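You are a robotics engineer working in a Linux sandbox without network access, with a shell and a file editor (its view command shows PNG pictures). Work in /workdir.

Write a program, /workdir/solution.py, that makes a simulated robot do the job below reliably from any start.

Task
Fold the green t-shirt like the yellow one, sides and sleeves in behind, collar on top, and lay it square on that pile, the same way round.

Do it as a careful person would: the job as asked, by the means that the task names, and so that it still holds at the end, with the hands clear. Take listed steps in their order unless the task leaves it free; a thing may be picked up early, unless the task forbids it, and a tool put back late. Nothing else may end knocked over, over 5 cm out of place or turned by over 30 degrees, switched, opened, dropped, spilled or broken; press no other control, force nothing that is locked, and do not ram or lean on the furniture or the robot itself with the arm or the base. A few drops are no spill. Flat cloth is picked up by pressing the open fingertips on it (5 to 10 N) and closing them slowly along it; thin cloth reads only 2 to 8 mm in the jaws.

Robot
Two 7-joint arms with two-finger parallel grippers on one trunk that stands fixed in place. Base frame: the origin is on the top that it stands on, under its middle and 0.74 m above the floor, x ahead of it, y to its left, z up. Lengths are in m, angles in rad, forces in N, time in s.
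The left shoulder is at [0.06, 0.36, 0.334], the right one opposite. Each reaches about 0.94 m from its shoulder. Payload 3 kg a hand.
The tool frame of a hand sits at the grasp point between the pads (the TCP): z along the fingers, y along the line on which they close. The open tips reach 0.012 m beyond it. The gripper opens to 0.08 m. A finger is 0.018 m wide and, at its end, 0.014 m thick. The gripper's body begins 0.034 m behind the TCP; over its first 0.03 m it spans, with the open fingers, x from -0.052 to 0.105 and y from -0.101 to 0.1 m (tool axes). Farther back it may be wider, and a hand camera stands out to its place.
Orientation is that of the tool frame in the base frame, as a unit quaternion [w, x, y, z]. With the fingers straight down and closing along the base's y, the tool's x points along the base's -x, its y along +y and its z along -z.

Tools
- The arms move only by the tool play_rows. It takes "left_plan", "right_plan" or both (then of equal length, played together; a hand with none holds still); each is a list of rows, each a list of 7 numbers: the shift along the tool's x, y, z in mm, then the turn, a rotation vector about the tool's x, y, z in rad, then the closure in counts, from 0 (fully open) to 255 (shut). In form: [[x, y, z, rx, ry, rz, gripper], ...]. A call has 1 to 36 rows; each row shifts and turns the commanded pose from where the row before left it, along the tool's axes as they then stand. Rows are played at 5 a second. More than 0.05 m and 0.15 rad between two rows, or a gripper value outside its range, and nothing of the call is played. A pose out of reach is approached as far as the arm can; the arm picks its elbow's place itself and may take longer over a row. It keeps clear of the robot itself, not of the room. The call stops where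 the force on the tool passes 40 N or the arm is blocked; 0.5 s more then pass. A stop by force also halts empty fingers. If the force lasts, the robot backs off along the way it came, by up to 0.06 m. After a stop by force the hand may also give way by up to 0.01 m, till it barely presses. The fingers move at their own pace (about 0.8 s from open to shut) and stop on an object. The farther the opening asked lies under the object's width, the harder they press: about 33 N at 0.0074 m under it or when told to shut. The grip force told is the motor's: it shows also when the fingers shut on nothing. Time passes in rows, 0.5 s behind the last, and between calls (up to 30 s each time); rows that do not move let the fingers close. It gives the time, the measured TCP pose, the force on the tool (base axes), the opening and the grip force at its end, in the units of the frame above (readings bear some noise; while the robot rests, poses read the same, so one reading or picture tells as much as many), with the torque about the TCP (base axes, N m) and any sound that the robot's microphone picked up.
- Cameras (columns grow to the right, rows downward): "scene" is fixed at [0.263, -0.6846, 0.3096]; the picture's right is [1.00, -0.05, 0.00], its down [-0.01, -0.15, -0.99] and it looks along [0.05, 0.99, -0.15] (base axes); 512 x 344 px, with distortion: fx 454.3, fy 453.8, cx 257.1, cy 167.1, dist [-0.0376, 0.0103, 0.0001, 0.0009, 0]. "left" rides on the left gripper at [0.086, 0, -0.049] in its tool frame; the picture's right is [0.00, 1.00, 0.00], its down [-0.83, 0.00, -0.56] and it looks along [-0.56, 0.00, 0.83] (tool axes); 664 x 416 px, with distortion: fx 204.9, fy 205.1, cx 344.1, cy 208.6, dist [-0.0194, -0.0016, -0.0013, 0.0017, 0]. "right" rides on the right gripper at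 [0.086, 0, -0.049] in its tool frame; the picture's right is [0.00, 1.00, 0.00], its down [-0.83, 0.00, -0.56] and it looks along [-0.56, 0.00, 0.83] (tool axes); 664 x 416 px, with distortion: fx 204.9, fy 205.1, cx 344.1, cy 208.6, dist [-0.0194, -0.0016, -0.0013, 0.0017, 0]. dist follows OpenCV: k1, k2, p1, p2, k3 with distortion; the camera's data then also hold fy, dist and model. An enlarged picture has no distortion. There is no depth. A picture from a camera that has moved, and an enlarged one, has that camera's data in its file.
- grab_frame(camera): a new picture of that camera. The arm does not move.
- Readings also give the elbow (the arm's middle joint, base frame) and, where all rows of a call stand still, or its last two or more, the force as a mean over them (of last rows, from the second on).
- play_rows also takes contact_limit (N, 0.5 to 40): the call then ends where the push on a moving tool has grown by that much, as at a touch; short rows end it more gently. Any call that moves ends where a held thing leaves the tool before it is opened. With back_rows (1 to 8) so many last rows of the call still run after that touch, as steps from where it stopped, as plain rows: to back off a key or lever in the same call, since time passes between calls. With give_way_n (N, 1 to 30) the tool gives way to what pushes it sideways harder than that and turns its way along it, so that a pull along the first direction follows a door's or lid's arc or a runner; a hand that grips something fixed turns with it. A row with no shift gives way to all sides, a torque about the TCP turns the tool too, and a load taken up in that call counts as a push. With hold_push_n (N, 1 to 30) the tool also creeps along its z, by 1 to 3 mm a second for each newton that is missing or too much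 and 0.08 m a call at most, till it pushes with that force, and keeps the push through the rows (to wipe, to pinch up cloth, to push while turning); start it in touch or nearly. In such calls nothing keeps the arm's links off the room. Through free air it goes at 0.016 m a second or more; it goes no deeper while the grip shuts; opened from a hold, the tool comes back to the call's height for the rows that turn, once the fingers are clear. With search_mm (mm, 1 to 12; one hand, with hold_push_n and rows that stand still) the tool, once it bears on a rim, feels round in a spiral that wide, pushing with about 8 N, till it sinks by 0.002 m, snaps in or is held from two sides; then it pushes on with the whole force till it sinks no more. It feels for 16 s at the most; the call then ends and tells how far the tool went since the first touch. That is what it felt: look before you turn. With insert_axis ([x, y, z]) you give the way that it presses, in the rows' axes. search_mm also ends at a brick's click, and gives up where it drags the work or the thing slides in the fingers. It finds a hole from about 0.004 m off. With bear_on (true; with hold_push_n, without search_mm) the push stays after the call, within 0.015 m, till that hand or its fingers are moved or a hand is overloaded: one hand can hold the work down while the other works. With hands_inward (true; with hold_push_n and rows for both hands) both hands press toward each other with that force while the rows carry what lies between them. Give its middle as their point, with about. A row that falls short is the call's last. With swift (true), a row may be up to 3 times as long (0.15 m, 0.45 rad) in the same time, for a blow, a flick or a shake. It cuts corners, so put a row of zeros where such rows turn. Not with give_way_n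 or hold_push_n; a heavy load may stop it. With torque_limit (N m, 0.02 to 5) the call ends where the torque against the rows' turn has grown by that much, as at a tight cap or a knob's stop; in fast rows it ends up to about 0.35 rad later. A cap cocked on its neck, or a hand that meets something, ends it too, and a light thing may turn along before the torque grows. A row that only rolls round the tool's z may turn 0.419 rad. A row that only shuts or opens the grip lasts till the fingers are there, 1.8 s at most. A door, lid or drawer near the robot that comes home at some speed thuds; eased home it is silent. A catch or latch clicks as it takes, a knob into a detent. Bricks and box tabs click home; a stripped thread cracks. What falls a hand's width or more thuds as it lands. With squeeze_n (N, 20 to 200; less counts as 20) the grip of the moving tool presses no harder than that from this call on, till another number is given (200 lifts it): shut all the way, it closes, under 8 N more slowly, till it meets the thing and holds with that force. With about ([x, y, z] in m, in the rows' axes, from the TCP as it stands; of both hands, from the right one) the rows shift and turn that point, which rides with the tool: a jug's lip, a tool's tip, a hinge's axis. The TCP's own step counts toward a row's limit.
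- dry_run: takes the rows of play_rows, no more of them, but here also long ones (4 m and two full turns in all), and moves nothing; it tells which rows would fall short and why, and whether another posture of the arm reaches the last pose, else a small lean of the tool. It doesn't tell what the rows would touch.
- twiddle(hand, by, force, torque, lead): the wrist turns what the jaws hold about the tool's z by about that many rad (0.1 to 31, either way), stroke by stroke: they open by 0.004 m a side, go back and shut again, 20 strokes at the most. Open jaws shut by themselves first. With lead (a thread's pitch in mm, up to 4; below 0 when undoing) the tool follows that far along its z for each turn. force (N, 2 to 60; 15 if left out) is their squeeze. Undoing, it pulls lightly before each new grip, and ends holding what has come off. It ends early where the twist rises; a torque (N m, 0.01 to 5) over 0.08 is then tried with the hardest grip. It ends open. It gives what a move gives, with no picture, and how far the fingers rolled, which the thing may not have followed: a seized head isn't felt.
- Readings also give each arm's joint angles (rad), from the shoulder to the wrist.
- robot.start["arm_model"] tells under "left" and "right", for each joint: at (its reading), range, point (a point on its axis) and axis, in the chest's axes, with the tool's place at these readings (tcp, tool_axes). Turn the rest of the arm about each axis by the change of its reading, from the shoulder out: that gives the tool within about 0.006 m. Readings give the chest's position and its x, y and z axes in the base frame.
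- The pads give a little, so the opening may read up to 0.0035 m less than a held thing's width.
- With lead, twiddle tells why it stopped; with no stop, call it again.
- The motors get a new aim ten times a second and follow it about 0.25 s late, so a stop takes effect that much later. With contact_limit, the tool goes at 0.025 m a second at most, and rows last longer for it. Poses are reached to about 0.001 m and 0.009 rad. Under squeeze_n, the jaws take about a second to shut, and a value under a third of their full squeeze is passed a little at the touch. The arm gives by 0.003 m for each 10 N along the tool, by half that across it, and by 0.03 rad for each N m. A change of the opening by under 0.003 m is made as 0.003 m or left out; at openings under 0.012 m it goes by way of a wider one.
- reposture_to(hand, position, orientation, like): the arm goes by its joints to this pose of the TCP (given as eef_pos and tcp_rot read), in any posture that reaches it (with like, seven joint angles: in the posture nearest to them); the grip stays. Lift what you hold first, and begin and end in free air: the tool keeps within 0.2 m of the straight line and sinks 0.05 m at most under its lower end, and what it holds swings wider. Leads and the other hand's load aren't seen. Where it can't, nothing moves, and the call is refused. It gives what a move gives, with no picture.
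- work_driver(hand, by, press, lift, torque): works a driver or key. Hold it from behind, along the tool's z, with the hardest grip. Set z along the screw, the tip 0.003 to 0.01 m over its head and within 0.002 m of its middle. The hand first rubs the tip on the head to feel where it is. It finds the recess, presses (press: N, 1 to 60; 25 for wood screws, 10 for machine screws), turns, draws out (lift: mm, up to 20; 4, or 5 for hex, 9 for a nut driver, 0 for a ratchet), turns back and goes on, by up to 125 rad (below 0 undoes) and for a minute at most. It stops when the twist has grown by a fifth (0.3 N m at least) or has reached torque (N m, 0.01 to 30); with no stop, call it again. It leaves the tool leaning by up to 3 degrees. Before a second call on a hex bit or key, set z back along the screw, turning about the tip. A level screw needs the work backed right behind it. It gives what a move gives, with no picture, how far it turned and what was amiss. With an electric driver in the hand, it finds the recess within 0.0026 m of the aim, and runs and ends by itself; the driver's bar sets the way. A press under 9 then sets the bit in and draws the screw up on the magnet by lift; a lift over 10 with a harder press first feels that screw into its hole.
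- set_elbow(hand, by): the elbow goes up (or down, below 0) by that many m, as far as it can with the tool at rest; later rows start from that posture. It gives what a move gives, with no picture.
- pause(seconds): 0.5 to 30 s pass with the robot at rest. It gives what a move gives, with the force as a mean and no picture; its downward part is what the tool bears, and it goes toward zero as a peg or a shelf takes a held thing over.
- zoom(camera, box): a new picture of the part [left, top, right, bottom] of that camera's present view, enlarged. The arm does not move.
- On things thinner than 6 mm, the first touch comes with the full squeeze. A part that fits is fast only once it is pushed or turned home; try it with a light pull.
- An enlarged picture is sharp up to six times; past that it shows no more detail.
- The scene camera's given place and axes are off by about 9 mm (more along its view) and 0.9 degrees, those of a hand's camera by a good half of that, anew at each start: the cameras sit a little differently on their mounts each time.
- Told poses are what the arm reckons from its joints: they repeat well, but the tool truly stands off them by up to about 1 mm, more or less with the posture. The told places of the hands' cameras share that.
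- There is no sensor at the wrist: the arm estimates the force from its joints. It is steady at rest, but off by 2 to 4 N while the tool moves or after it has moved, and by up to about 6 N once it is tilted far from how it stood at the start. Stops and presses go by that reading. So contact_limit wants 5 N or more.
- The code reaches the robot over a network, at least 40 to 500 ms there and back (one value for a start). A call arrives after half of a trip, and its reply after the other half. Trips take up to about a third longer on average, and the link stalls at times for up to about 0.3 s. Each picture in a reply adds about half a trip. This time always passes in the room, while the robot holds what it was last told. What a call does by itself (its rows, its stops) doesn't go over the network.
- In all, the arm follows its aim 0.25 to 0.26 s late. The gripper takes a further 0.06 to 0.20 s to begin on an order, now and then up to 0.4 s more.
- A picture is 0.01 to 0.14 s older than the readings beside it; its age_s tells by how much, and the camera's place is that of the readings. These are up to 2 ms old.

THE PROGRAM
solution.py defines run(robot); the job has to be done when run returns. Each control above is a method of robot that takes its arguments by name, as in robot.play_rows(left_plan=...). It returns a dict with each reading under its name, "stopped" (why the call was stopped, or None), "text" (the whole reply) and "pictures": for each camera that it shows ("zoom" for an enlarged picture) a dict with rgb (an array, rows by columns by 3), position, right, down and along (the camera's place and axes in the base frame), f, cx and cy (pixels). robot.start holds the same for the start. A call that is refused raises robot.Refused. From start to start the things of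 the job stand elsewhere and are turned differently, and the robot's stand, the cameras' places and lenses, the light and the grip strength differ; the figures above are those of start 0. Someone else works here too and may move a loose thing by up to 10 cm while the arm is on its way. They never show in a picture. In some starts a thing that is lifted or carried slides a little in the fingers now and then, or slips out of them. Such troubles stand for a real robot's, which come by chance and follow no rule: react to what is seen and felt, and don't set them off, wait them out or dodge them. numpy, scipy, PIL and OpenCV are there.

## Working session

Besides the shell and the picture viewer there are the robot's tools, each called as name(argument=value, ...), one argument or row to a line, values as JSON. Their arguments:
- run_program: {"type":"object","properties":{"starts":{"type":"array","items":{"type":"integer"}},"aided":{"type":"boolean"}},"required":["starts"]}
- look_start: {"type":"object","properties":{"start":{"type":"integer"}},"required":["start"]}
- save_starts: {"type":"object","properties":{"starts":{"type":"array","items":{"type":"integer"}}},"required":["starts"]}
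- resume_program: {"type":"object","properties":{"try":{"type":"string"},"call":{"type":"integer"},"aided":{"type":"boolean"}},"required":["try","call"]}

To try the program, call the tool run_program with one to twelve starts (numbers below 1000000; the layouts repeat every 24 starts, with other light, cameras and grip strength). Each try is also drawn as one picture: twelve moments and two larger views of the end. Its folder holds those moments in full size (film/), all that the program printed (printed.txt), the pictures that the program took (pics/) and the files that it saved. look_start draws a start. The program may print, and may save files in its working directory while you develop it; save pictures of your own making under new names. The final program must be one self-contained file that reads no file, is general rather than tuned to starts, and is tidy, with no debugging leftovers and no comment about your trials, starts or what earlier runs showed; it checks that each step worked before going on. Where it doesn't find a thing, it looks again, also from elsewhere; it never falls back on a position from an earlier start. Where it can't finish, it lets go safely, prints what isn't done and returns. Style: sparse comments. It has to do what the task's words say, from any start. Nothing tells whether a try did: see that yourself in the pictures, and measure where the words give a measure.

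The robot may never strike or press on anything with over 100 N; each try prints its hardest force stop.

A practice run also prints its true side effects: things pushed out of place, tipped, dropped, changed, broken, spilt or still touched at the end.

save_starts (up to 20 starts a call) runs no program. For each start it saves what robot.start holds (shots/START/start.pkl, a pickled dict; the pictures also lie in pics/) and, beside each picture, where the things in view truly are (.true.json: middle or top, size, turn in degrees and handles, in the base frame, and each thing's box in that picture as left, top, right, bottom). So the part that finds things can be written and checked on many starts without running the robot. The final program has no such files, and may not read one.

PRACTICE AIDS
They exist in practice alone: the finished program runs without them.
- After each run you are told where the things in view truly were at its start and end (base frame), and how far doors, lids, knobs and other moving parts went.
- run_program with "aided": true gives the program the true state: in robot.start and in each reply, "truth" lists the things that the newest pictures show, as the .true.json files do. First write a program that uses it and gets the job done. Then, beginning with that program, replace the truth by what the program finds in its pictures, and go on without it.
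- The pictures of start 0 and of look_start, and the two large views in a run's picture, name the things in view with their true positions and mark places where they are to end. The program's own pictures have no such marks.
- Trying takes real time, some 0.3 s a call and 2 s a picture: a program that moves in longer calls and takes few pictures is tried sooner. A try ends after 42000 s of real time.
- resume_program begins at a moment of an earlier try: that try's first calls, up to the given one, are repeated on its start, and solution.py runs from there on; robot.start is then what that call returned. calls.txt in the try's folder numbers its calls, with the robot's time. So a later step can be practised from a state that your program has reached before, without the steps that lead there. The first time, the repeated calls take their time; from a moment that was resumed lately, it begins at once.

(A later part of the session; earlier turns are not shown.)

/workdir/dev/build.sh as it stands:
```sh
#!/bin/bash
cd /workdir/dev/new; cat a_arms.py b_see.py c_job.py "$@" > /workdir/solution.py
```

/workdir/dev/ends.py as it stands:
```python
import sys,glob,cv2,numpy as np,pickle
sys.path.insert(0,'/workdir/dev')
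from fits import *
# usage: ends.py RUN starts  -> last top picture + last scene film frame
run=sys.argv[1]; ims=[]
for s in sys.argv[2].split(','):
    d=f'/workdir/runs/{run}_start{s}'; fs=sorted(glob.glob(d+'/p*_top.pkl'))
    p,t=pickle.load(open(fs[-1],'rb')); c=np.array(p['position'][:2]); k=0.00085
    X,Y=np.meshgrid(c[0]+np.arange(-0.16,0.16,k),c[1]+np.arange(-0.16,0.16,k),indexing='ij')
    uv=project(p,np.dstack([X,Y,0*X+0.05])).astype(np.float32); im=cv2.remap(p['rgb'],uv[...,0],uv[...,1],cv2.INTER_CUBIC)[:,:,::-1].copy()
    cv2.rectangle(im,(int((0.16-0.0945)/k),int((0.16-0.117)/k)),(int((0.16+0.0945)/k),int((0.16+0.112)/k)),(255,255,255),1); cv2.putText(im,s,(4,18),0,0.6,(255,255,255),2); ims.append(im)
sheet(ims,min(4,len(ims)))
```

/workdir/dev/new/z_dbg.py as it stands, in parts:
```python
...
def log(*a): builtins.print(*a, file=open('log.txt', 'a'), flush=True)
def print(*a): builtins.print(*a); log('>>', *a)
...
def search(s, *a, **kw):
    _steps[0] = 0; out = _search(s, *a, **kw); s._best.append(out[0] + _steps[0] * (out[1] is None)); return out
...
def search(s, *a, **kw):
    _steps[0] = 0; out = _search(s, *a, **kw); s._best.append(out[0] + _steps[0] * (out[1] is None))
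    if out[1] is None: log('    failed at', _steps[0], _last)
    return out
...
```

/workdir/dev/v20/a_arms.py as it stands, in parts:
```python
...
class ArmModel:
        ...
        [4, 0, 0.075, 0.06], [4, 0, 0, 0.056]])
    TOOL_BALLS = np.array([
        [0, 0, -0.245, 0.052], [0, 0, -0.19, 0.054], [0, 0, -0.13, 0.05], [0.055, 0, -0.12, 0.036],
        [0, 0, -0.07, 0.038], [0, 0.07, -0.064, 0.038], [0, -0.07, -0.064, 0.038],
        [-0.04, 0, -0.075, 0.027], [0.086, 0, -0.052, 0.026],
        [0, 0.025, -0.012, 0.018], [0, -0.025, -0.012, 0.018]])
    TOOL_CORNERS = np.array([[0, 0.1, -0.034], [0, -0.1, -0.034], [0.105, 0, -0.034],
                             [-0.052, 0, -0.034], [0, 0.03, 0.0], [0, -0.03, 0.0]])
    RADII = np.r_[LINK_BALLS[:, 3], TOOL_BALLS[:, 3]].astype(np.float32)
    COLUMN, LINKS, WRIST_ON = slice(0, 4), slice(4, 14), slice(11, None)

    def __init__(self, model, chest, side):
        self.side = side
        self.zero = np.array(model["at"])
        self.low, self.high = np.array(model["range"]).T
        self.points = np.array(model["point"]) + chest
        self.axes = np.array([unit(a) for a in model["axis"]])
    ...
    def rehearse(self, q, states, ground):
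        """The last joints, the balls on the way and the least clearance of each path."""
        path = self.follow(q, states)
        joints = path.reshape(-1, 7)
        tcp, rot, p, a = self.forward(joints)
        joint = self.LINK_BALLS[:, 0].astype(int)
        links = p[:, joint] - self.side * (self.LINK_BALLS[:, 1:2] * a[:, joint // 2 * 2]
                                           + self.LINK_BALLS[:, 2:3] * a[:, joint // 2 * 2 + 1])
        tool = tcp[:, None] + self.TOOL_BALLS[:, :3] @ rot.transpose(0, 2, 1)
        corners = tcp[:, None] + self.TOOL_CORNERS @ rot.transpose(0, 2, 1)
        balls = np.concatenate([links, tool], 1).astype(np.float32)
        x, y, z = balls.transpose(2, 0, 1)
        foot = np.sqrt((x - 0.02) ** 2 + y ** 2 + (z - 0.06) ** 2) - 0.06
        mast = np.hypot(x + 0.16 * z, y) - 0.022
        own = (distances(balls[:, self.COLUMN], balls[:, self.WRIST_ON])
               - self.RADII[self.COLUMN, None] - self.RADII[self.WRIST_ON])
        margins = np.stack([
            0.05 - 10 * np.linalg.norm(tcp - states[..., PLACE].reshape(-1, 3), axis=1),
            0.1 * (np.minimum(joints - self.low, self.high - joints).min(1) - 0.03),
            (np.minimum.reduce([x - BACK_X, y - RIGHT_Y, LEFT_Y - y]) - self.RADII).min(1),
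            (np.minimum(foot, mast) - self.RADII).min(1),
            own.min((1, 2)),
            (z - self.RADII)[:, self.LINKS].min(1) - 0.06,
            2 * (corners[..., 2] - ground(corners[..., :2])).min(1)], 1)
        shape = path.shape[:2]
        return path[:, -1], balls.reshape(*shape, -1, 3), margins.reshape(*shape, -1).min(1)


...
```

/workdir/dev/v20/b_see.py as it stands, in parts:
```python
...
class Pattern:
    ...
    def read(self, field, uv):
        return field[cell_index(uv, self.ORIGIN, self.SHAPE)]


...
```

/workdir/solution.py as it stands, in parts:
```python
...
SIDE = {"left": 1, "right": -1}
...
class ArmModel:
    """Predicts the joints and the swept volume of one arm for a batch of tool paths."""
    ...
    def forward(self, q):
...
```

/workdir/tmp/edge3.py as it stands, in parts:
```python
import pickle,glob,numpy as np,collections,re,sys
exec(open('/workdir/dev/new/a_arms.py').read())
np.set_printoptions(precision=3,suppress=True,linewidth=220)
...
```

```bash
cd /workdir; for f in runs/0{18,20}_start*/log.txt; do awk -v f=$f '/^>>/{ph=$0} /!!/ && /[Ff]orce/ && !/contact/ {print substr(f,6,11), substr(ph,4,26), "|", prev; print "      ", substr($0,1,170)} {if ($0 ~ /t=/) prev=$0}' $f; done | sed -E 's/real=[0-9]+//; s/  +/ /g' | cut -c1-300 | head -70
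```

```text
018_start0/ hanging the shirt by its t | t=137.9 play n=2 cont l:[0.339 0.148 0.418] w=0.0057 F=[ 2.9 -4. -0.2] q=[ 1. -0.7 -0.3 2.5 -0.2 1.4 -0.9] r:[ 0.5 -0.151 0.417] w=0.0040 F=[-3.4 5.5 -1.4] q=[ 0.6 -0.2 -0.2 2.1 -0. 1.3 -2.7]
 !! ["stopped in row 1 (right hand): the force on the tool changed by as much as was asked; the commanded pose now lies on the row's line, as far along as the tool got
018_start0/ hanging the shirt by its h | t=180.5 play n=2 cont l:[0.362 0.107 0.438] w=0.0040 F=[ 1.4 -2.6 0.3] q=[ 0.4 -0.5 0.2 2.3 0.1 1.4 -0.5] r:[ 0.478 -0.107 0.435] w=0.0037 F=[-4.5 4. -0.7] q=[ 0.6 -0.2 -0. 2.1 -0. 1.3 -1.6]
 !! ["stopped in row 2 (right hand): the force on the tool changed by as much as was asked; the commanded pose now lies on the row's line, as far along as the tool got
018_start1/ hanging the shirt by its t | t=111.4 play n=5 hold l:[0.438 0.204 0.015] w=0.0040 F=[0.1 0.4 5.8] q=[ 0.3 0.4 0.1 2.6 -0.2 0.1 0.3] r:[ 0.184 -0.092 0.017] w=0.0032 F=[ 1.5 -1.1 1.6] q=[ 0.4 0.3 0.6 2.8 -0.9 0.4 0.3]
 !! ['stops so far: 1, the hardest at 50 N', 'stopped in row 5 (right hand): the force on the tool passed its limit at 50 N (the readings are from after the stop); the
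018_start1/ hanging the shirt by its t | t=117.2 play n=1 cont l:[0.393 0.209 0.419] w=0.0027 F=[ 0.5 -1.5 0.2] q=[ 0.1 -0.6 0.2 2.4 0.1 1.3 0.8] r:[ 0.447 -0.209 0.419] w=0.0032 F=[ 0.1 2.3 -0.2] q=[ 0.3 -0.5 0.1 2.3 0. 1.3 -2. ]
 !! ['stops so far: 1, the hardest at 50 N', "stopped in row 1 (right hand): the force on the tool changed by as much as was asked; the commanded pose now lies on the 
018_start1/ hanging the shirt by its h | t=149.1 play n=1 cont l:[0.399 0.147 0.437] w=0.0032 F=[ 0.5 -4.1 0.9] q=[ 0.3 -0.5 0.2 2.3 0.1 1.3 -1.1] r:[ 0.438 -0.146 0.436] w=0.0036 F=[-1.1 2.7 0.1] q=[ 0.2 -0.4 0.3 2.2 0.1 1.3 -1.2]
 !! ['stops so far: 1, the hardest at 50 N', "stopped in row 1 (right hand): the force on the tool changed by as much as was asked; the commanded pose now lies on the 
018_start1/ folding the second side be | t=209.3 play n=4 hold l:[0.342 0.165 0.016] w=0.0397 F=[-0.6 1.1 3.2] q=[ 0.4 0.3 0.1 2.7 -0.8 0.2 -0.3] r:[ 0.314 -0.185 0.017] w=0.0395 F=[-1.6 0.2 1. ] q=[ 0.4 0.3 0.1 2.8 -0.8 0.3 -0.2]
 !! ['stops so far: 2, the hardest at 61 N', 'stopped in row 2 (right hand): the force on the tool passed its limit at 61 N (the readings are from after the stop); the
018_start10 folding the second side be | t=210.6 play n=6 hold l:[0.33 0.19 0.017] w=0.0348 F=[-0.3 0.5 1.7] q=[ 0.6 0.3 -0.1 2.8 -0.7 0.3 -0.3] r:[ 0.344 -0.186 0.015] w=0.0348 F=[-0.3 0.2 11.1] q=[ 0.6 0.3 -0.1 2.8 -0.6 0.1 -0.5]
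 !! ['stops so far: 1, the hardest at 54 N', 'stopped in row 1 (right hand): the force on the tool passed its limit at 54 N (the readings are from after the stop); the
018_start14 hanging the shirt by its t | t=117.0 play n=1 cont l:[0.43 0.208 0.418] w=0.0032 F=[ 1.6 -1.5 0. ] q=[-0. -0.5 0.4 2.3 0.2 1.3 0.6] r:[ 0.408 -0.208 0.418] w=0.0034 F=[-0.4 2.2 -0.8] q=[ 0.2 -0.6 0.2 2.4 0.1 1.3 -1.8]
 !! ["stopped in row 1 (right hand): the force on the tool changed by as much as was asked; the commanded pose now lies on the row's line, as far along as the tool got
018_start14 hanging the shirt by its h | t=144.7 play n=1 cont l:[0.429 0.145 0.437] w=0.0042 F=[ 1.8 -0.3 0.2] q=[ 0.1 -0.4 0.3 2.2 0.2 1.3 -1.3] r:[ 0.409 -0.145 0.437] w=0.0044 F=[0.1 1.2 0. ] q=[ 0.3 -0.5 0.2 2.3 0.1 1.3 -1. ]
 !! ["stopped in row 1 (left hand): the force on the tool changed by as much as was asked; the commanded pose now lies on the row's line, as far along as the tool got"
018_start14 folding the first side beh | t=163.1 play n=4 hold l:[ 0.49 -0.082 0.017] w=0.0395 F=[0.4 0.3 3.8] q=[ 0.5 0.7 0.3 1.9 -0.4 0.5 -2.2] r:[ 0.153 -0.056 0.017] w=0.0403 F=[-0.4 -1.2 3.7] q=[0.5 0.4 0.6 2.8 0.7 0.3 0.5]
 !! ['stops so far: 1, the hardest at 52 N', 'stopped in row 4 (right hand): the force on the tool passed its limit at 52 N (the readings are from after the stop); the
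018_start14 folding the first side beh | t=165.0 play n=4 hold l:[ 0.49 -0.082 0.017] w=0.0395 F=[1. 2.5 3.6] q=[ 0.5 0.7 0.3 1.9 -0.4 0.5 -2.2] r:[ 0.153 -0.056 0.017] w=0.0403 F=[ 0.1 -1.3 5.8] q=[0.5 0.4 0.6 2.8 0.7 0.3 0.5]
 !! ['stops so far: 2, the hardest at 53 N', 'stopped in row 4 (right hand): the force on the tool passed its limit at 53 N (the readings are from after the stop); the
018_start14 folding the first side beh | t=167.2 play n=4 hold l:[ 0.491 -0.082 0.017] w=0.0395 F=[1.3 1.5 2.8] q=[ 0.5 0.7 0.3 1.9 -0.4 0.5 -2.2] r:[ 0.154 -0.056 0.017] w=0.0403 F=[-0.7 -1.5 5.9] q=[0.5 0.4 0.6 2.8 0.7 0.3 0.5]
 !! ['stops so far: 3, the hardest at 53 N', 'stopped in row 1 (right hand): the force on the tool passed its limit at 47 N (the readings are from after the stop); the
018_start2/ hanging the shirt by its t | t=122.5 play n=1 cont l:[0.391 0.21 0.417] w=0.0050 F=[ 0.4 -3.6 -0.4] q=[ 0.5 -0.6 -0.1 2.4 -0.1 1.3 -2. ] r:[ 0.448 -0.212 0.418] w=0.0029 F=[ 0.4 4.8 -0.7] q=[ 0.8 -0.5 -0.3 2.3 -0.2 1.3 -2.3]
 !! ["stopped in row 1 (left hand): the force on the tool changed by as much as was asked; the commanded pose now lies on the row's line, as far along as the tool got"
018_start2/ folding the second side be | t=210.8 play n=6 hold l:[0.347 0.172 0.015] w=0.0046 F=[0.3 2.2 8.2] q=[ 0.4 0.3 0. 2.8 -0.8 0.2 -0.4] r:[ 0.328 -0.19 0.017] w=0.0053 F=[ 0.4 -0.1 1.3] q=[ 0.7 0.3 -0.2 2.8 -0.6 0.3 -0.3]
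 !! ['stops so far: 1, the hardest at 46 N', 'stopped in row 6 (left hand): the force on the tool passed its limit at 46 N (the readings are from after the stop); the 
018_start22 hanging the shirt by its t | t=97.5 play n=5 hold l:[0.428 0.215 0.015] w=0.0029 F=[ 0.4 -1.6 2.3] q=[ 0.3 0.4 0. 2.7 -0.1 0.1 0.2] r:[ 0.225 -0.109 0.016] w=0.0034 F=[-0.6 -2.5 10.4] q=[ 0.4 0.3 0.5 2.8 -1.3 0.4 -0.1]
 !! ['stops so far: 1, the hardest at 50 N', 'stopped in row 5 (right hand): the force on the tool passed its limit at 50 N (the readings are from after the stop); the
018_start22 hanging the shirt by its t | t=103.1 play n=1 cont l:[0.323 0.177 0.418] w=0.0027 F=[ 2.2 -2. -0.4] q=[ 0.3 -0.8 0.3 2.5 0.2 1.4 1.3] r:[ 0.518 -0.176 0.418] w=0.0035 F=[-1.8 0.3 0.8] q=[ 0.3 -0.2 0.1 2.1 0. 1.3 -2.9]
 !! ['stops so far: 1, the hardest at 50 N', "stopped in row 1 (left hand): the force on the tool changed by as much as was asked; the commanded pose now lies on the r
018_start22 folding the first side beh | t=145.0 play n=5 hold l:[ 0.486 -0.08 0.019] w=0.0330 F=[0.4 0.3 0.6] q=[ 0.6 0.7 0.2 1.9 -0.1 0.6 -2.3] r:[ 0.159 -0.07 0.018] w=0.0314 F=[ 0.4 -1.6 2.1] q=[0.3 0.4 0.7 2.8 0.4 0.3 0.6]
 !! ['stops so far: 2, the hardest at 52 N', 'stopped in row 1 (right hand): the force on the tool passed its limit at 52 N (the readings are from after the stop); the
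018_start22 folding the second side be | t=172.9 play n=4 hold l:[0.31 0.174 0.016] w=0.0400 F=[ 0.8 -1. 0.8] q=[ 0.6 0.3 0. 2.8 -0.7 0.3 -0.2] r:[ 0.329 -0.169 0.017] w=0.0401 F=[-1. 0.1 1.9] q=[ 0.5 0.3 -0. 2.8 -0.8 0.2 -0.3]
 !! ['stops so far: 3, the hardest at 58 N', 'stopped in row 2 (right hand): the force on the tool passed its limit at 58 N (the readings are from after the stop); the
018_start22 folding the second side be | t=174.5 play n=4 hold l:[0.31 0.174 0.017] w=0.0400 F=[0.5 1.4 3. ] q=[ 0.6 0.3 0. 2.8 -0.7 0.3 -0.2] r:[ 0.329 -0.169 0.016] w=0.0401 F=[-2.5 -0.8 4.1] q=[ 0.5 0.3 -0. 2.8 -0.8 0.1 -0.3]
 !! ['stops so far: 4, the hardest at 58 N', 'stopped in row 4 (left hand): the force on the tool passed its limit at 56 N (the readings are from after the stop); the 
018_start3/ hanging the shirt by its t | t=112.0 play n=2 cont l:[0.405 0.15 0.417] w=0.0015 F=[-0.8 -3.1 -0.6] q=[ 0.6 -0.5 -0. 2.3 -0. 1.3 -1.4] r:[ 0.434 -0.15 0.416] w=0.0044 F=[ 0.8 -0.1 -0.5] q=[ 0.4 -0.4 0.1 2.3 0. 1.3 -2.2]
 !! ["stopped in row 2 (left hand): the force on the tool changed by as much as was asked; the commanded pose now lies on the row's line, as far along as the tool got"
018_start3/ folding the second side be | t=197.2 play n=5 hold l:[0.34 0.183 0.017] w=0.0311 F=[ 0.2 -0.9 1.6] q=[ 0.8 0.3 -0.3 2.8 -0.6 0.3 -0.5] r:[ 0.321 -0.185 0.017] w=0.0318 F=[ 2.5 -3.2 5.1] q=[ 0.1 0.3 0.4 2.8 -1. 0.4 -0.1]
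 !! ['stops so far: 1, the hardest at 47 N', 'stopped in row 1 (right hand): the force on the tool passed its limit at 47 N (the readings are from after the stop); the
018_start3/ folding the second side be | t=203.0 play n=4 hold l:[0.34 0.183 0.016] w=0.0048 F=[-0.3 -1.4 4.1] q=[ 0.8 0.3 -0.3 2.8 -0.6 0.2 -0.5] r:[ 0.321 -0.185 0.017] w=0.0048 F=[ 2. -1.5 3.9] q=[ 0.1 0.3 0.4 2.8 -1. 0.4 -0.1]
 !! ['stops so far: 2, the hardest at 53 N', 'stopped in row 4 (right hand): the force on the tool passed its limit at 53 N (the readings are from after the stop); the
018_start4/ hanging the shirt by its t | t=109.6 play n=1 cont l:[0.408 0.208 0.418] w=0.0042 F=[ 0.5 -0.3 -0.7] q=[ 0.3 -0.6 0.1 2.4 0. 1.3 0.9] r:[ 0.435 -0.206 0.419] w=0.0030 F=[ 2.2 2.6 -0.6] q=[ 0.3 -0.5 0. 2.3 0. 1.3 -1.9]
 !! ["stopped in row 1 (right hand): the force on the tool changed by as much as was asked; the commanded pose now lies on the row's line, as far along as the tool got
018_start4/ hanging the shirt by its h | t=137.2 play n=1 cont l:[0.41 0.145 0.436] w=0.0049 F=[ 1.7 -3.3 0.1] q=[ 0.6 -0.5 -0. 2.3 -0. 1.3 -1. ] r:[ 0.43 -0.145 0.438] w=0.0032 F=[0.9 5.3 1.1] q=[ 0.3 -0.4 0.2 2.2 0.1 1.3 -1.1]
 !! ["stopped in row 1 (right hand): the force on the tool changed by as much as was asked; the commanded pose now lies on the row's line, as far along as the tool got
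018_start4/ folding the first side beh | t=154.9 play n=4 hold l:[0.157 0.066 0.018] w=0.0401 F=[-1.2 1.4 1.8] q=[1. 0.3 0.2 2.8 1. 0.4 0.3] r:[0.483 0.084 0.017] w=0.0403 F=[2.7 1.1 3.6] q=[ 0.6 0.7 0.2 1.9 -0.3 0.5 -2.2]
 !! ['stops so far: 1, the hardest at 54 N', 'stopped in row 1 (left hand): the force on the tool passed its limit at 54 N (the readings are from after the stop); the 
018_start7/ hanging the shirt by its t | t=106.4 play n=1 cont l:[0.373 0.208 0.417] w=0.0048 F=[ 0.6 -1.6 -2.9] q=[ 0.1 -0.7 0.3 2.5 0.2 1.4 -2.1] r:[ 0.469 -0.205 0.418] w=0.0029 F=[-0.5 1.9 -1.6] q=[-0.2 -0.4 0.5 2.2 0.2 1.3 0.3]
 !! ["stopped in row 1 (left hand): the force on the tool changed by as much as was asked; the commanded pose now lies on the row's line, as far along as the tool got"
018_start7/ folding the first side beh | t=154.3 play n=5 hold l:[0.152 0.07 0.017] w=0.0304 F=[ 3.5 1.8 11.3] q=[0.5 0.3 0.6 2.8 0.7 0.3 0.5] r:[0.482 0.086 0.017] w=0.0298 F=[ 0.9 -0.9 0.2] q=[ 0.8 0.7 -0. 1.9 0.1 0.7 -2.5]
 !! ['stops so far: 1, the hardest at 55 N', 'stopped in row 1 (left hand): the force on the tool passed its limit at 55 N (the readings are from after the stop); the 
018_start7/ folding the first side beh | t=156.8 play n=4 hold l:[0.153 0.068 0.017] w=0.0042 F=[ 3.3 3.5 18.6] q=[0.5 0.3 0.6 2.8 0.7 0.3 0.5] r:[0.483 0.087 0.017] w=0.0049 F=[-0.4 -0.4 -0.4] q=[ 0.8 0.7 -0. 1.8 0.1 0.7 -2.5]
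 !! ['stops so far: 2, the hardest at 55 N', 'stopped in row 4 (left hand): the force on the tool passed its limit at 54 N (the readings are from after the stop); the 
018_start7/ folding the second side be | t=180.8 play n=4 hold l:[0.345 0.181 0.016] w=0.0400 F=[-4.5 5.6 31. ] q=[-0.6 0.7 1. 2.8 1. -0.2 -2.3] r:[ 0.313 -0.175 0.017] w=0.0402 F=[-0.6 1.4 0. ] q=[ 0.8 0.3 -0.2 2.8 -0.6 0.3 -0.3]
 !! ['stops so far: 3, the hardest at 68 N', 'stopped in row 4 (left hand): the force on the tool passed its limit at 68 N (the readings are from after the stop); the 
018_start7/ folding the second side be | t=182.8 play n=4 hold l:[0.346 0.181 0.017] w=0.0400 F=[1.2 2.3 0.4] q=[-0.6 0.7 1. 2.8 1. -0.2 -2.3] r:[ 0.313 -0.175 0.017] w=0.0402 F=[0.6 0. 0.9] q=[ 0.8 0.3 -0.2 2.8 -0.6 0.3 -0.3]
 !! ['stops so far: 4, the hardest at 68 N', 'stopped in row 4 (left hand): the force on the tool passed its limit at 66 N (the readings are from after the stop); the 
018_start7/ folding the second side be | t=184.5 play n=4 hold l:[0.346 0.182 0.017] w=0.0400 F=[ 1.9 3.4 10.5] q=[-0.6 0.7 1. 2.8 1. -0.2 -2.3] r:[ 0.313 -0.175 0.017] w=0.0402 F=[-0.9 -1. -0.2] q=[ 0.8 0.3 -0.2 2.8 -0.6 0.3 -0.3]
 !! ['stops so far: 5, the hardest at 68 N', 'stopped in row 4 (left hand): the force on the tool passed its limit at 58 N (the readings are from after the stop); the 
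018_start7/ folding the second side be | t=186.4 play n=6 hold l:[0.347 0.181 0.016] w=0.0047 F=[ 1.6 4.8 19.2] q=[-0.6 0.7 1. 2.8 1. -0.2 -2.3] r:[ 0.314 -0.175 0.017] w=0.0043 F=[1.1 0.8 0.9] q=[ 0.8 0.3 -0.2 2.8 -0.6 0.3 -0.3]
 !! ['stops so far: 6, the hardest at 68 N', 'stopped in row 6 (left hand): the force on the tool passed its limit at 48 N (the readings are from after the stop); the 
018_start9/ hanging the shirt by its t | t=182.8 play n=2 cont l:[0.412 0.116 0.416] w=0.0043 F=[-0.7 -3.2 -1.9] q=[ 0.6 -0.4 -0. 2.3 -0. 1.3 -0.9] r:[ 0.429 -0.234 0.418] w=0.0027 F=[-1.1 2. 0.3] q=[ 0.4 -0.5 -0.1 2.4 -0. 1.3 -1.9]
 !! ["stopped in row 1 (left hand): the force on the tool changed by as much as was asked; the commanded pose now lies on the row's line, as far along as the tool got"
020_start11 hanging the shirt by its t | t=121.9 play n=6 hold l:[0.434 0.154 0.015] w=0.0332 F=[0.3 0.4 4.7] q=[ 0.43 0.41 0.05 2.58 -0.11 0.14 -2.56] r:[ 0.189 -0.151 0.017] w=0.0332 F=[1.1 0.3 3.9] q=[ 0.13 0.36 0.76 2.83 -0.92 0.63 0.3 ]
 !! ['stops so far: 1, the hardest at 53 N', 'stopped in row 1 (right hand): the force on the tool passed its limit at 53 N (the readings are from after the stop); the
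020_start11 hanging the shirt by its t | t=127.4 play n=4 hold l:[0.434 0.153 0.015] w=0.0040 F=[-1.6 -0.7 4. ] q=[ 0.42 0.42 0.05 2.58 -0.11 0.14 -2.56] r:[ 0.189 -0.151 0.017] w=0.0031 F=[-0.2 2.2 1.9] q=[ 0.13 0.36 0.76 2.83 -0.91 0.63 0.3 ]
 !! ['stops so far: 2, the hardest at 53 N', 'stopped in row 4 (right hand): the force on the tool passed its limit at 50 N (the readings are from after the stop); the
```

```bash
cd /workdir; cat > tmp/stops.py <<'E'
import re,glob,sys
for f in sorted(glob.glob(f'/workdir/runs/{sys.argv[1]}_start*/log.txt')):
    ph=prev=''; out=[]
    for l in open(f):
        if l.startswith('>>'): ph=l[3:].replace('hanging the shirt by its ','').replace('folding the ','')[:6]
        m=re.search(r'\((\w)\w+ hand\): the force on the tool passed its limit at (\d+) N',l)
        if m:
            g=re.search(m[1]+r':\[([^]]*)\] w=(\S+) F=\[[^]]*\] q=\[([^]]*)\]',prev); p=g[1].split(); q=g[3].split()
            out.append(f"{ph.strip()}/{m[1]} {m[2]}N ({float(p[0]):.2f},{float(p[1]):.2f}) w{float(g[2])*1000:.0f} q4 {q[3]} q6 {q[5]}")
        elif re.search('leant|knock|struck|blocked',l): out.append(ph+l.strip()[:70])
        if ' t=' in l: prev=l
    if out: print(f.split('/')[3], '; '.join(out))
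E
python3 tmp/stops.py 020; python3 -c "
import pickle;d=pickle.load(open('/workdir/shots/0/start.pkl','rb'));print(d['arm_model']['left']['range'])"
```

```text
020_start11 top/r 53N (0.19,-0.15) w33 q4 2.83 q6 0.63; top/r 50N (0.19,-0.15) w3 q4 2.83 q6 0.63; shirt !! ['the right wrist leant on something, up to 13 N']; shirt !! ['the right wrist leant on something, up to 8 N']
020_start12 first/l 52N (0.15,0.03) w40 q4 2.7 q6 0.34; first/l 49N (0.15,0.03) w40 q4 2.7 q6 0.34; first/l 59N (0.15,0.03) w4 q4 2.7 q6 0.33
020_start13 second/l 66N (0.35,0.15) w40 q4 2.66 q6 0.4; second/l 46N (0.35,0.15) w5 q4 2.65 q6 0.39
020_start5 top/r 60N (0.18,-0.09) w40 q4 2.7 q6 0.64; top/l 50N (0.45,0.21) w30 q4 2.6 q6 0.13; first/r 65N (0.14,-0.13) w40 q4 2.94 q6 0.28; first/r 53N (0.14,-0.13) w40 q4 2.93 q6 0.27; first/r 63N (0.14,-0.13) w40 q4 2.93 q6 0.28; first/r 54N (0.14,-0.13) w32 q4 2.93 q6 0.27; first/r 50N (0.14,-0.13) w16 q4 2.93 q6 0.27; first/r 50N (0.14,-0.13) w4 q4 2.93 q6 0.26
020_start6 top/r 60N (0.18,-0.08) w40 q4 2.7 q6 0.6; top/r 52N (0.18,-0.08) w39 q4 2.7 q6 0.6; top/r 50N (0.18,-0.08) w31 q4 2.7 q6 0.6; top/r 50N (0.18,-0.08) w3 q4 2.7 q6 0.59
020_start7 second/l 48N (0.34,0.16) w32 q4 2.69 q6 0.39; second/l 52N (0.34,0.16) w5 q4 2.69 q6 0.39
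020_start8 top/l 58N (0.22,0.10) w40 q4 2.7 q6 0.62; top/l 51N (0.22,0.10) w40 q4 2.7 q6 0.61; top/l 57N (0.22,0.10) w40 q4 2.7 q6 0.61; top/l 51N (0.22,0.10) w29 q4 2.7 q6 0.61; top/l 49N (0.22,0.10) w3 q4 2.7 q6 0.61; top/l 50N (0.37,0.14) w40 q4 2.66 q6 0.25
[[-2.86234, 2.86234], [-1.72788, 1.72788], [-2.86234, 2.86234], [0.10472, 3.03687], [-2.86234, 2.86234], [-0.57596, 3.12414], [-3.64774, 2.07694]]
```

```bash
cd /workdir; cat > tmp/gap3.py <<'E'
import re,glob,sys,pickle,numpy as np,importlib.util,os
os.chdir('/workdir/tmp')
sp=importlib.util.spec_from_file_location('sol','/workdir/solution.py'); S=importlib.util.module_from_spec(sp); sp.loader.exec_module(S)
def balls(m,q):
    tcp,rot,p,a=m.forward(q[None]); j=m.LINK_BALLS[:,0].astype(int)
    links=p[:,j]-m.side*(m.LINK_BALLS[:,1:2]*a[:,j//2*2]+m.LINK_BALLS[:,2:3]*a[:,j//2*2+1])
    return np.concatenate([links,tcp[:,None]+m.TOOL_BALLS[:,:3]@rot.transpose(0,2,1)],1)[0]
for f in sorted(glob.glob(f'/workdir/runs/{sys.argv[1]}_start*/log.txt')):
    s=int(re.search(r'start(\d+)',f)[1]); d=pickle.load(open(f'/workdir/shots/{s%24}/start.pkl','rb'))
    M={h:S.ArmModel(d['arm_model'][h],np.array(d['chest position']),S.SIDE[h]) for h in S.HANDS}; out=[]
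    for l in open(f):
        qs=re.findall(r'q=\[([^]]*)\]',l)
        if len(qs)==2 and ' t=' in l:
            b=[balls(M[h],np.array(q.split(),float)) for h,q in zip(S.HANDS,qs)]
            g=np.linalg.norm(b[0][:,None]-b[1][None],axis=-1)-S.ArmModel.RADII-S.ArmModel.RADII[:,None]
            if g.min()<0.02: out.append('%s %.3f %s'%(l.split()[0],g.min(),tuple(map(int,np.unravel_index(g.argmin(),g.shape)))))
    print(s,'; '.join(out))
E
python3 tmp/gap3.py 020; python3 tmp/gap3.py 018
```

```text
11 t=247.9 0.014 (12, 13); t=250.2 0.007 (12, 13); t=259.3 0.002 (12, 13)
12 t=235.2 0.013 (12, 13); t=237.3 0.007 (12, 13); t=238.7 0.002 (12, 13); t=246.4 0.002 (12, 13)
13 t=230.3 -0.001 (11, 14); t=232.6 -0.003 (12, 14); t=240.7 -0.006 (12, 14)
14 
15 
16 
17 
5 
6 t=216.1 0.007 (11, 14); t=218.0 0.009 (11, 14); t=226.4 0.010 (11, 14)
7 t=206.5 0.007 (11, 14); t=208.5 0.009 (11, 14); t=215.5 0.011 (11, 14)
8 t=290.0 0.008 (14, 11); t=292.0 0.010 (14, 11); t=299.5 0.006 (14, 11); t=307.1 0.016 (3, 19)
9 
0 t=264.6 0.004 (12, 14); t=267.0 0.004 (12, 14); t=274.5 -0.013 (12, 15)
1 t=170.0 0.005 (14, 12); t=171.4 0.005 (14, 12); t=172.9 0.005 (14, 12); t=180.1 0.005 (14, 12); t=237.8 -0.015 (11, 14); t=239.8 -0.003 (12, 14); t=241.3 -0.002 (12, 14); t=249.5 -0.002 (12, 14)
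10 t=179.4 -0.008 (12, 14); t=180.9 -0.008 (12, 14); t=189.3 -0.008 (12, 14); t=260.7 0.013 (2, 12); t=265.0 -0.021 (12, 15)
11 
14 t=220.3 -0.003 (15, 12); t=232.0 0.003 (14, 12); t=242.0 0.006 (15, 12); t=253.5 -0.038 (15, 12); t=264.2 -0.022 (15, 12); t=278.7 0.003 (15, 12); t=289.4 -0.039 (15, 12); t=300.4 0.010 (15, 12)
2 t=128.1 0.018 (12, 12); t=172.7 0.006 (14, 11); t=174.4 0.006 (14, 11); t=181.3 0.006 (14, 11); t=232.0 -0.005 (12, 14); t=234.2 -0.032 (12, 14); t=241.5 -0.032 (12, 14); t=250.0 0.011 (11, 15); t=253.2 -0.038 (12, 16); t=255.3 -0.005 (12, 15)
22 t=144.1 0.002 (12, 14); t=145.0 0.002 (12, 14); t=152.0 0.002 (12, 14); t=199.2 -0.033 (15, 12); t=211.9 -0.033 (15, 12); t=225.2 -0.041 (15, 12); t=237.2 0.011 (15, 12); t=249.6 -0.027 (15, 12); t=263.1 -0.041 (15, 12); t=274.9 0.009 (15, 12); t=288.0 -0.032 (15, 12); t=299.8 -0.032 (15, 12); t=311.6 -0.032 (15, 12)
3 t=223.7 0.010 (12, 15); t=225.7 0.012 (12, 15); t=233.7 0.010 (12, 15); t=242.2 0.005 (11, 14); t=244.5 0.008 (12, 15)
4 t=222.5 0.007 (12, 14)
5 t=161.8 -0.003 (12, 14); t=163.7 -0.003 (12, 14); t=171.3 -0.006 (12, 14); t=217.0 0.003 (14, 12); t=221.5 0.003 (14, 12); t=228.8 0.018 (3, 19)
7 t=154.3 0.003 (14, 11); t=208.0 0.013 (12, 14); t=216.8 0.013 (12, 14); t=225.2 -0.013 (3, 19)
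9 t=197.1 0.019 (20, 1); t=198.7 0.011 (14, 10); t=205.6 0.005 (20, 1); t=209.1 -0.058 (14, 10); t=216.8 0.004 (20, 1); t=219.8 -0.058 (14, 10); t=227.0 0.005 (20, 1); t=230.1 -0.029 (14, 10); t=237.9 0.004 (20, 1); t=241.7 -0.058 (14, 10); t=248.7 0.005 (20, 1); t=251.7 -0.029 (14, 10); t=259.2 0.004 (20, 1); t=263.0 -0.058 (14, 10); t=270.0 0.005 (20, 1); t=273.0 -0.029 (14, 10); t=280.1 0.004 (20, 1)
```

```bash
cd /workdir; sed -i 's/^    return np.concatenate(\[links,tcp\[:,None\]+m.TOOL_BALLS\[:,:3\]@rot.transpose(0,2,1)\],1)\[0\]/    tool=tcp[:,None]+m.TOOL_BALLS[:,:3]@rot.transpose(0,2,1); return np.concatenate([links,(links[:,-1:]+tool[:,:1])\/2,tool],1)[0]/' tmp/gap3.py
python3 - <<'E'
import re
p='/workdir/dev/new/a_arms.py'; s=open(p).read()
s=s.replace("RADII = np.r_[LINK_BALLS[:, 3], TOOL_BALLS[:, 3]].astype(np.float32)","RADII = np.r_[LINK_BALLS[:, 3], 0.054, TOOL_BALLS[:, 3]].astype(np.float32)")
s=s.replace("""        balls = np.concatenate([links, tool], 1).astype(np.float32)
""","""        wrist = (links[:, -1:] + tool[:, :1]) / 2
        balls = np.concatenate([links, wrist, tool], 1).astype(np.float32)
""")
open(p,'w').write(s)
E
dev/build.sh; python3 tmp/gap3.py 020; python3 tmp/gap3.py 018 | cut -c1-200
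```

```text
11 t=247.9 0.008 (12, 14); t=250.2 0.001 (12, 14); t=259.3 -0.003 (12, 14)
12 t=235.2 0.011 (12, 14); t=237.3 0.006 (12, 14); t=238.7 0.001 (12, 14); t=246.4 0.001 (12, 14)
13 t=230.3 -0.001 (11, 15); t=232.6 -0.003 (12, 15); t=240.7 -0.006 (12, 15)
14 
15 
16 
17 
5 
6 t=216.1 0.007 (11, 15); t=218.0 0.007 (12, 14); t=226.4 0.007 (12, 14)
7 t=206.5 0.007 (11, 15); t=208.5 0.007 (12, 14); t=215.5 0.009 (12, 14)
8 t=290.0 0.008 (15, 11); t=292.0 0.004 (14, 12); t=299.5 0.001 (14, 12); t=307.1 0.016 (3, 20)
9 
0 t=264.6 0.004 (12, 15); t=267.0 0.004 (12, 15); t=274.5 -0.013 (12, 16)
1 t=170.0 0.005 (15, 12); t=171.4 0.005 (15, 12); t=172.9 0.005 (15, 12); t=180.1 0.005 (15, 12); t=237.8 -0.015 (11, 15); t=239.8 -0.003 (12, 15); t=241.3 -0.002 (12, 15); t=249.5 -0.002 (12, 15)
10 t=179.4 -0.008 (12, 15); t=180.9 -0.008 (12, 15); t=189.3 -0.008 (12, 15); t=260.7 0.013 (2, 12); t=265.0 -0.021 (12, 16)
11 
14 t=220.3 -0.003 (16, 12); t=232.0 0.003 (15, 12); t=242.0 0.006 (16, 12); t=253.5 -0.038 (16, 12); t=264.2 -0.022 (16, 12); t=278.7 0.003 (16, 12); t=289.4 -0.039 (16, 12); t=300.4 0.010 (16, 12)
2 t=128.1 0.018 (12, 12); t=172.7 0.006 (15, 11); t=174.4 0.006 (15, 11); t=181.3 0.006 (15, 11); t=232.0 -0.005 (12, 15); t=234.2 -0.032 (12, 15); t=241.5 -0.032 (12, 15); t=250.0 0.011 (11, 16); t=2
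22 t=144.1 0.002 (12, 15); t=145.0 0.002 (12, 15); t=152.0 0.002 (12, 15); t=199.2 -0.033 (16, 12); t=211.9 -0.033 (16, 12); t=225.2 -0.041 (16, 12); t=237.2 0.011 (16, 12); t=249.6 -0.027 (16, 12); t
3 t=223.7 0.010 (12, 16); t=225.7 0.012 (12, 16); t=233.7 0.010 (12, 16); t=242.2 0.005 (11, 15); t=244.5 0.008 (12, 16)
4 t=222.5 0.007 (12, 15)
5 t=161.8 -0.003 (12, 15); t=163.7 -0.003 (12, 15); t=171.3 -0.006 (12, 15); t=217.0 0.003 (15, 12); t=221.5 0.003 (15, 12); t=228.8 0.018 (3, 20)
7 t=154.3 0.003 (15, 11); t=208.0 0.013 (12, 15); t=216.8 0.013 (12, 15); t=225.2 -0.013 (3, 20)
9 t=197.1 0.019 (21, 1); t=198.7 0.011 (15, 10); t=205.6 0.005 (21, 1); t=209.1 -0.058 (15, 10); t=216.8 0.004 (21, 1); t=219.8 -0.058 (15, 10); t=227.0 0.005 (21, 1); t=230.1 -0.029 (15, 10); t=237.9
```

```bash
cd /workdir; for s in 0 1 2 3 4 5 7 10; do echo "== $s: $(awk '/onto the pile/{f=1} f' runs/018_start$s/log.txt | grep -m2 "chose" | tail -1 | cut -d'|' -f3)"; awk '/onto the pile/{f=1} f' runs/018_start$s/log.txt | grep -E "w=0.00" | sed -E 's/q=\[[^]]*\]//g; s/real=[0-9]+//; s/F=\[[^]]*\]//g' | cut -c1-130 | head -3; done; grep -n "CROSS_U\b" dev/v18/c_job.py | head -3; grep -n "SHOULDER_HALF," dev/v18/c_job.py | head -1; python3 dev/ends.py 018 0,1,2,3,4,10
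```

```text
== 0: 
  t=274.5  play n=7 hold l:[ 0.472 -0.006  0.018] w=0.0067   r:[ 0.334 -0.003  0.017] w=0.0063  
  t=283.2  play n=36 l:[0.284 0.503 0.211] w=0.0063   r:[0.29  0.366 0.211] w=0.0047  
  t=285.7  play n=8 l:[0.405 0.508 0.075] w=0.0063   r:[0.412 0.369 0.076] w=0.0047  
== 1: 
  t=249.5  play n=7 hold l:[ 0.478 -0.01   0.017] w=0.0063   r:[ 0.337 -0.007  0.017] w=0.0084  
  t=257.8  play n=36 l:[0.271 0.504 0.225] w=0.0048   r:[0.276 0.363 0.226] w=0.0076  
  t=260.4  play n=9 l:[0.409 0.509 0.073] w=0.0048   r:[0.415 0.369 0.074] w=0.0076  
== 2: 
  t=241.5  play n=7 hold l:[ 0.484 -0.013  0.017] w=0.0062   r:[ 0.346 -0.006  0.017] w=0.0076  
  t=250.0  play n=36 l:[0.266 0.501 0.244] w=0.0039   r:[0.275 0.364 0.242] w=0.0069  
  t=253.2  play n=9 l:[0.405 0.508 0.092] w=0.0039   r:[0.413 0.369 0.089] w=0.0069  
== 3: 
  t=233.7  play n=7 hold l:[0.48  0.002 0.016] w=0.0059   r:[0.338 0.009 0.018] w=0.0052  
  t=242.2  play n=36 l:[0.285 0.502 0.23 ] w=0.0041   r:[0.292 0.363 0.225] w=0.0044  
  t=244.5  play n=8 l:[0.406 0.508 0.094] w=0.0041   r:[0.413 0.368 0.09 ] w=0.0044  
== 4: 
  t=234.2  play n=7 hold l:[ 0.471 -0.007  0.018] w=0.0065   r:[ 0.336 -0.004  0.017] w=0.0047  
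  t=242.8  play n=36 l:[0.267 0.503 0.228] w=0.0046   r:[0.273 0.366 0.226] w=0.0044  
  t=245.9  play n=9 l:[0.404 0.508 0.076] w=0.0046   r:[0.411 0.37  0.074] w=0.0046  
== 5: 
  t=221.5  play n=7 hold l:[ 0.354 -0.012  0.017] w=0.0059   r:[ 0.489 -0.012  0.016] w=0.0049  
  t=228.8  play n=36 l:[0.229 0.499 0.315] w=0.0059   r:[0.239 0.364 0.32 ] w=0.0042  
  t=232.0  play n=9 l:[0.338 0.505 0.141] w=0.0059   r:[0.373 0.364 0.164] w=0.0042  
== 7: 
  t=216.8  play n=7 hold l:[ 0.474 -0.005  0.018] w=0.0073   r:[0.341 0.004 0.017] w=0.0075  
  t=225.2  play n=36 l:[0.226 0.598 0.305] w=0.0062   r:[0.252 0.468 0.305] w=0.0068  
  t=227.9  play n=11 l:[0.387 0.603 0.137] w=0.0061   r:[0.413 0.492 0.142] w=0.0068  
== 10: 
  t=250.9  play n=7 hold l:[ 0.345 -0.011  0.017] w=0.0065   r:[ 0.486 -0.007  0.016] w=0.0051  
  t=260.7  play n=36 l:[0.269 0.503 0.255] w=0.0062   r:[0.274 0.364 0.251] w=0.0038  
  t=263.2  play n=9 l:[0.408 0.507 0.102] w=0.0062   r:[0.412 0.368 0.099] w=0.0038  
98:SHOULDER_V, SHOULDER_HALF, HEM_HALF, CROSS_V = 0.045, 0.078, 0.088, 0.222
```

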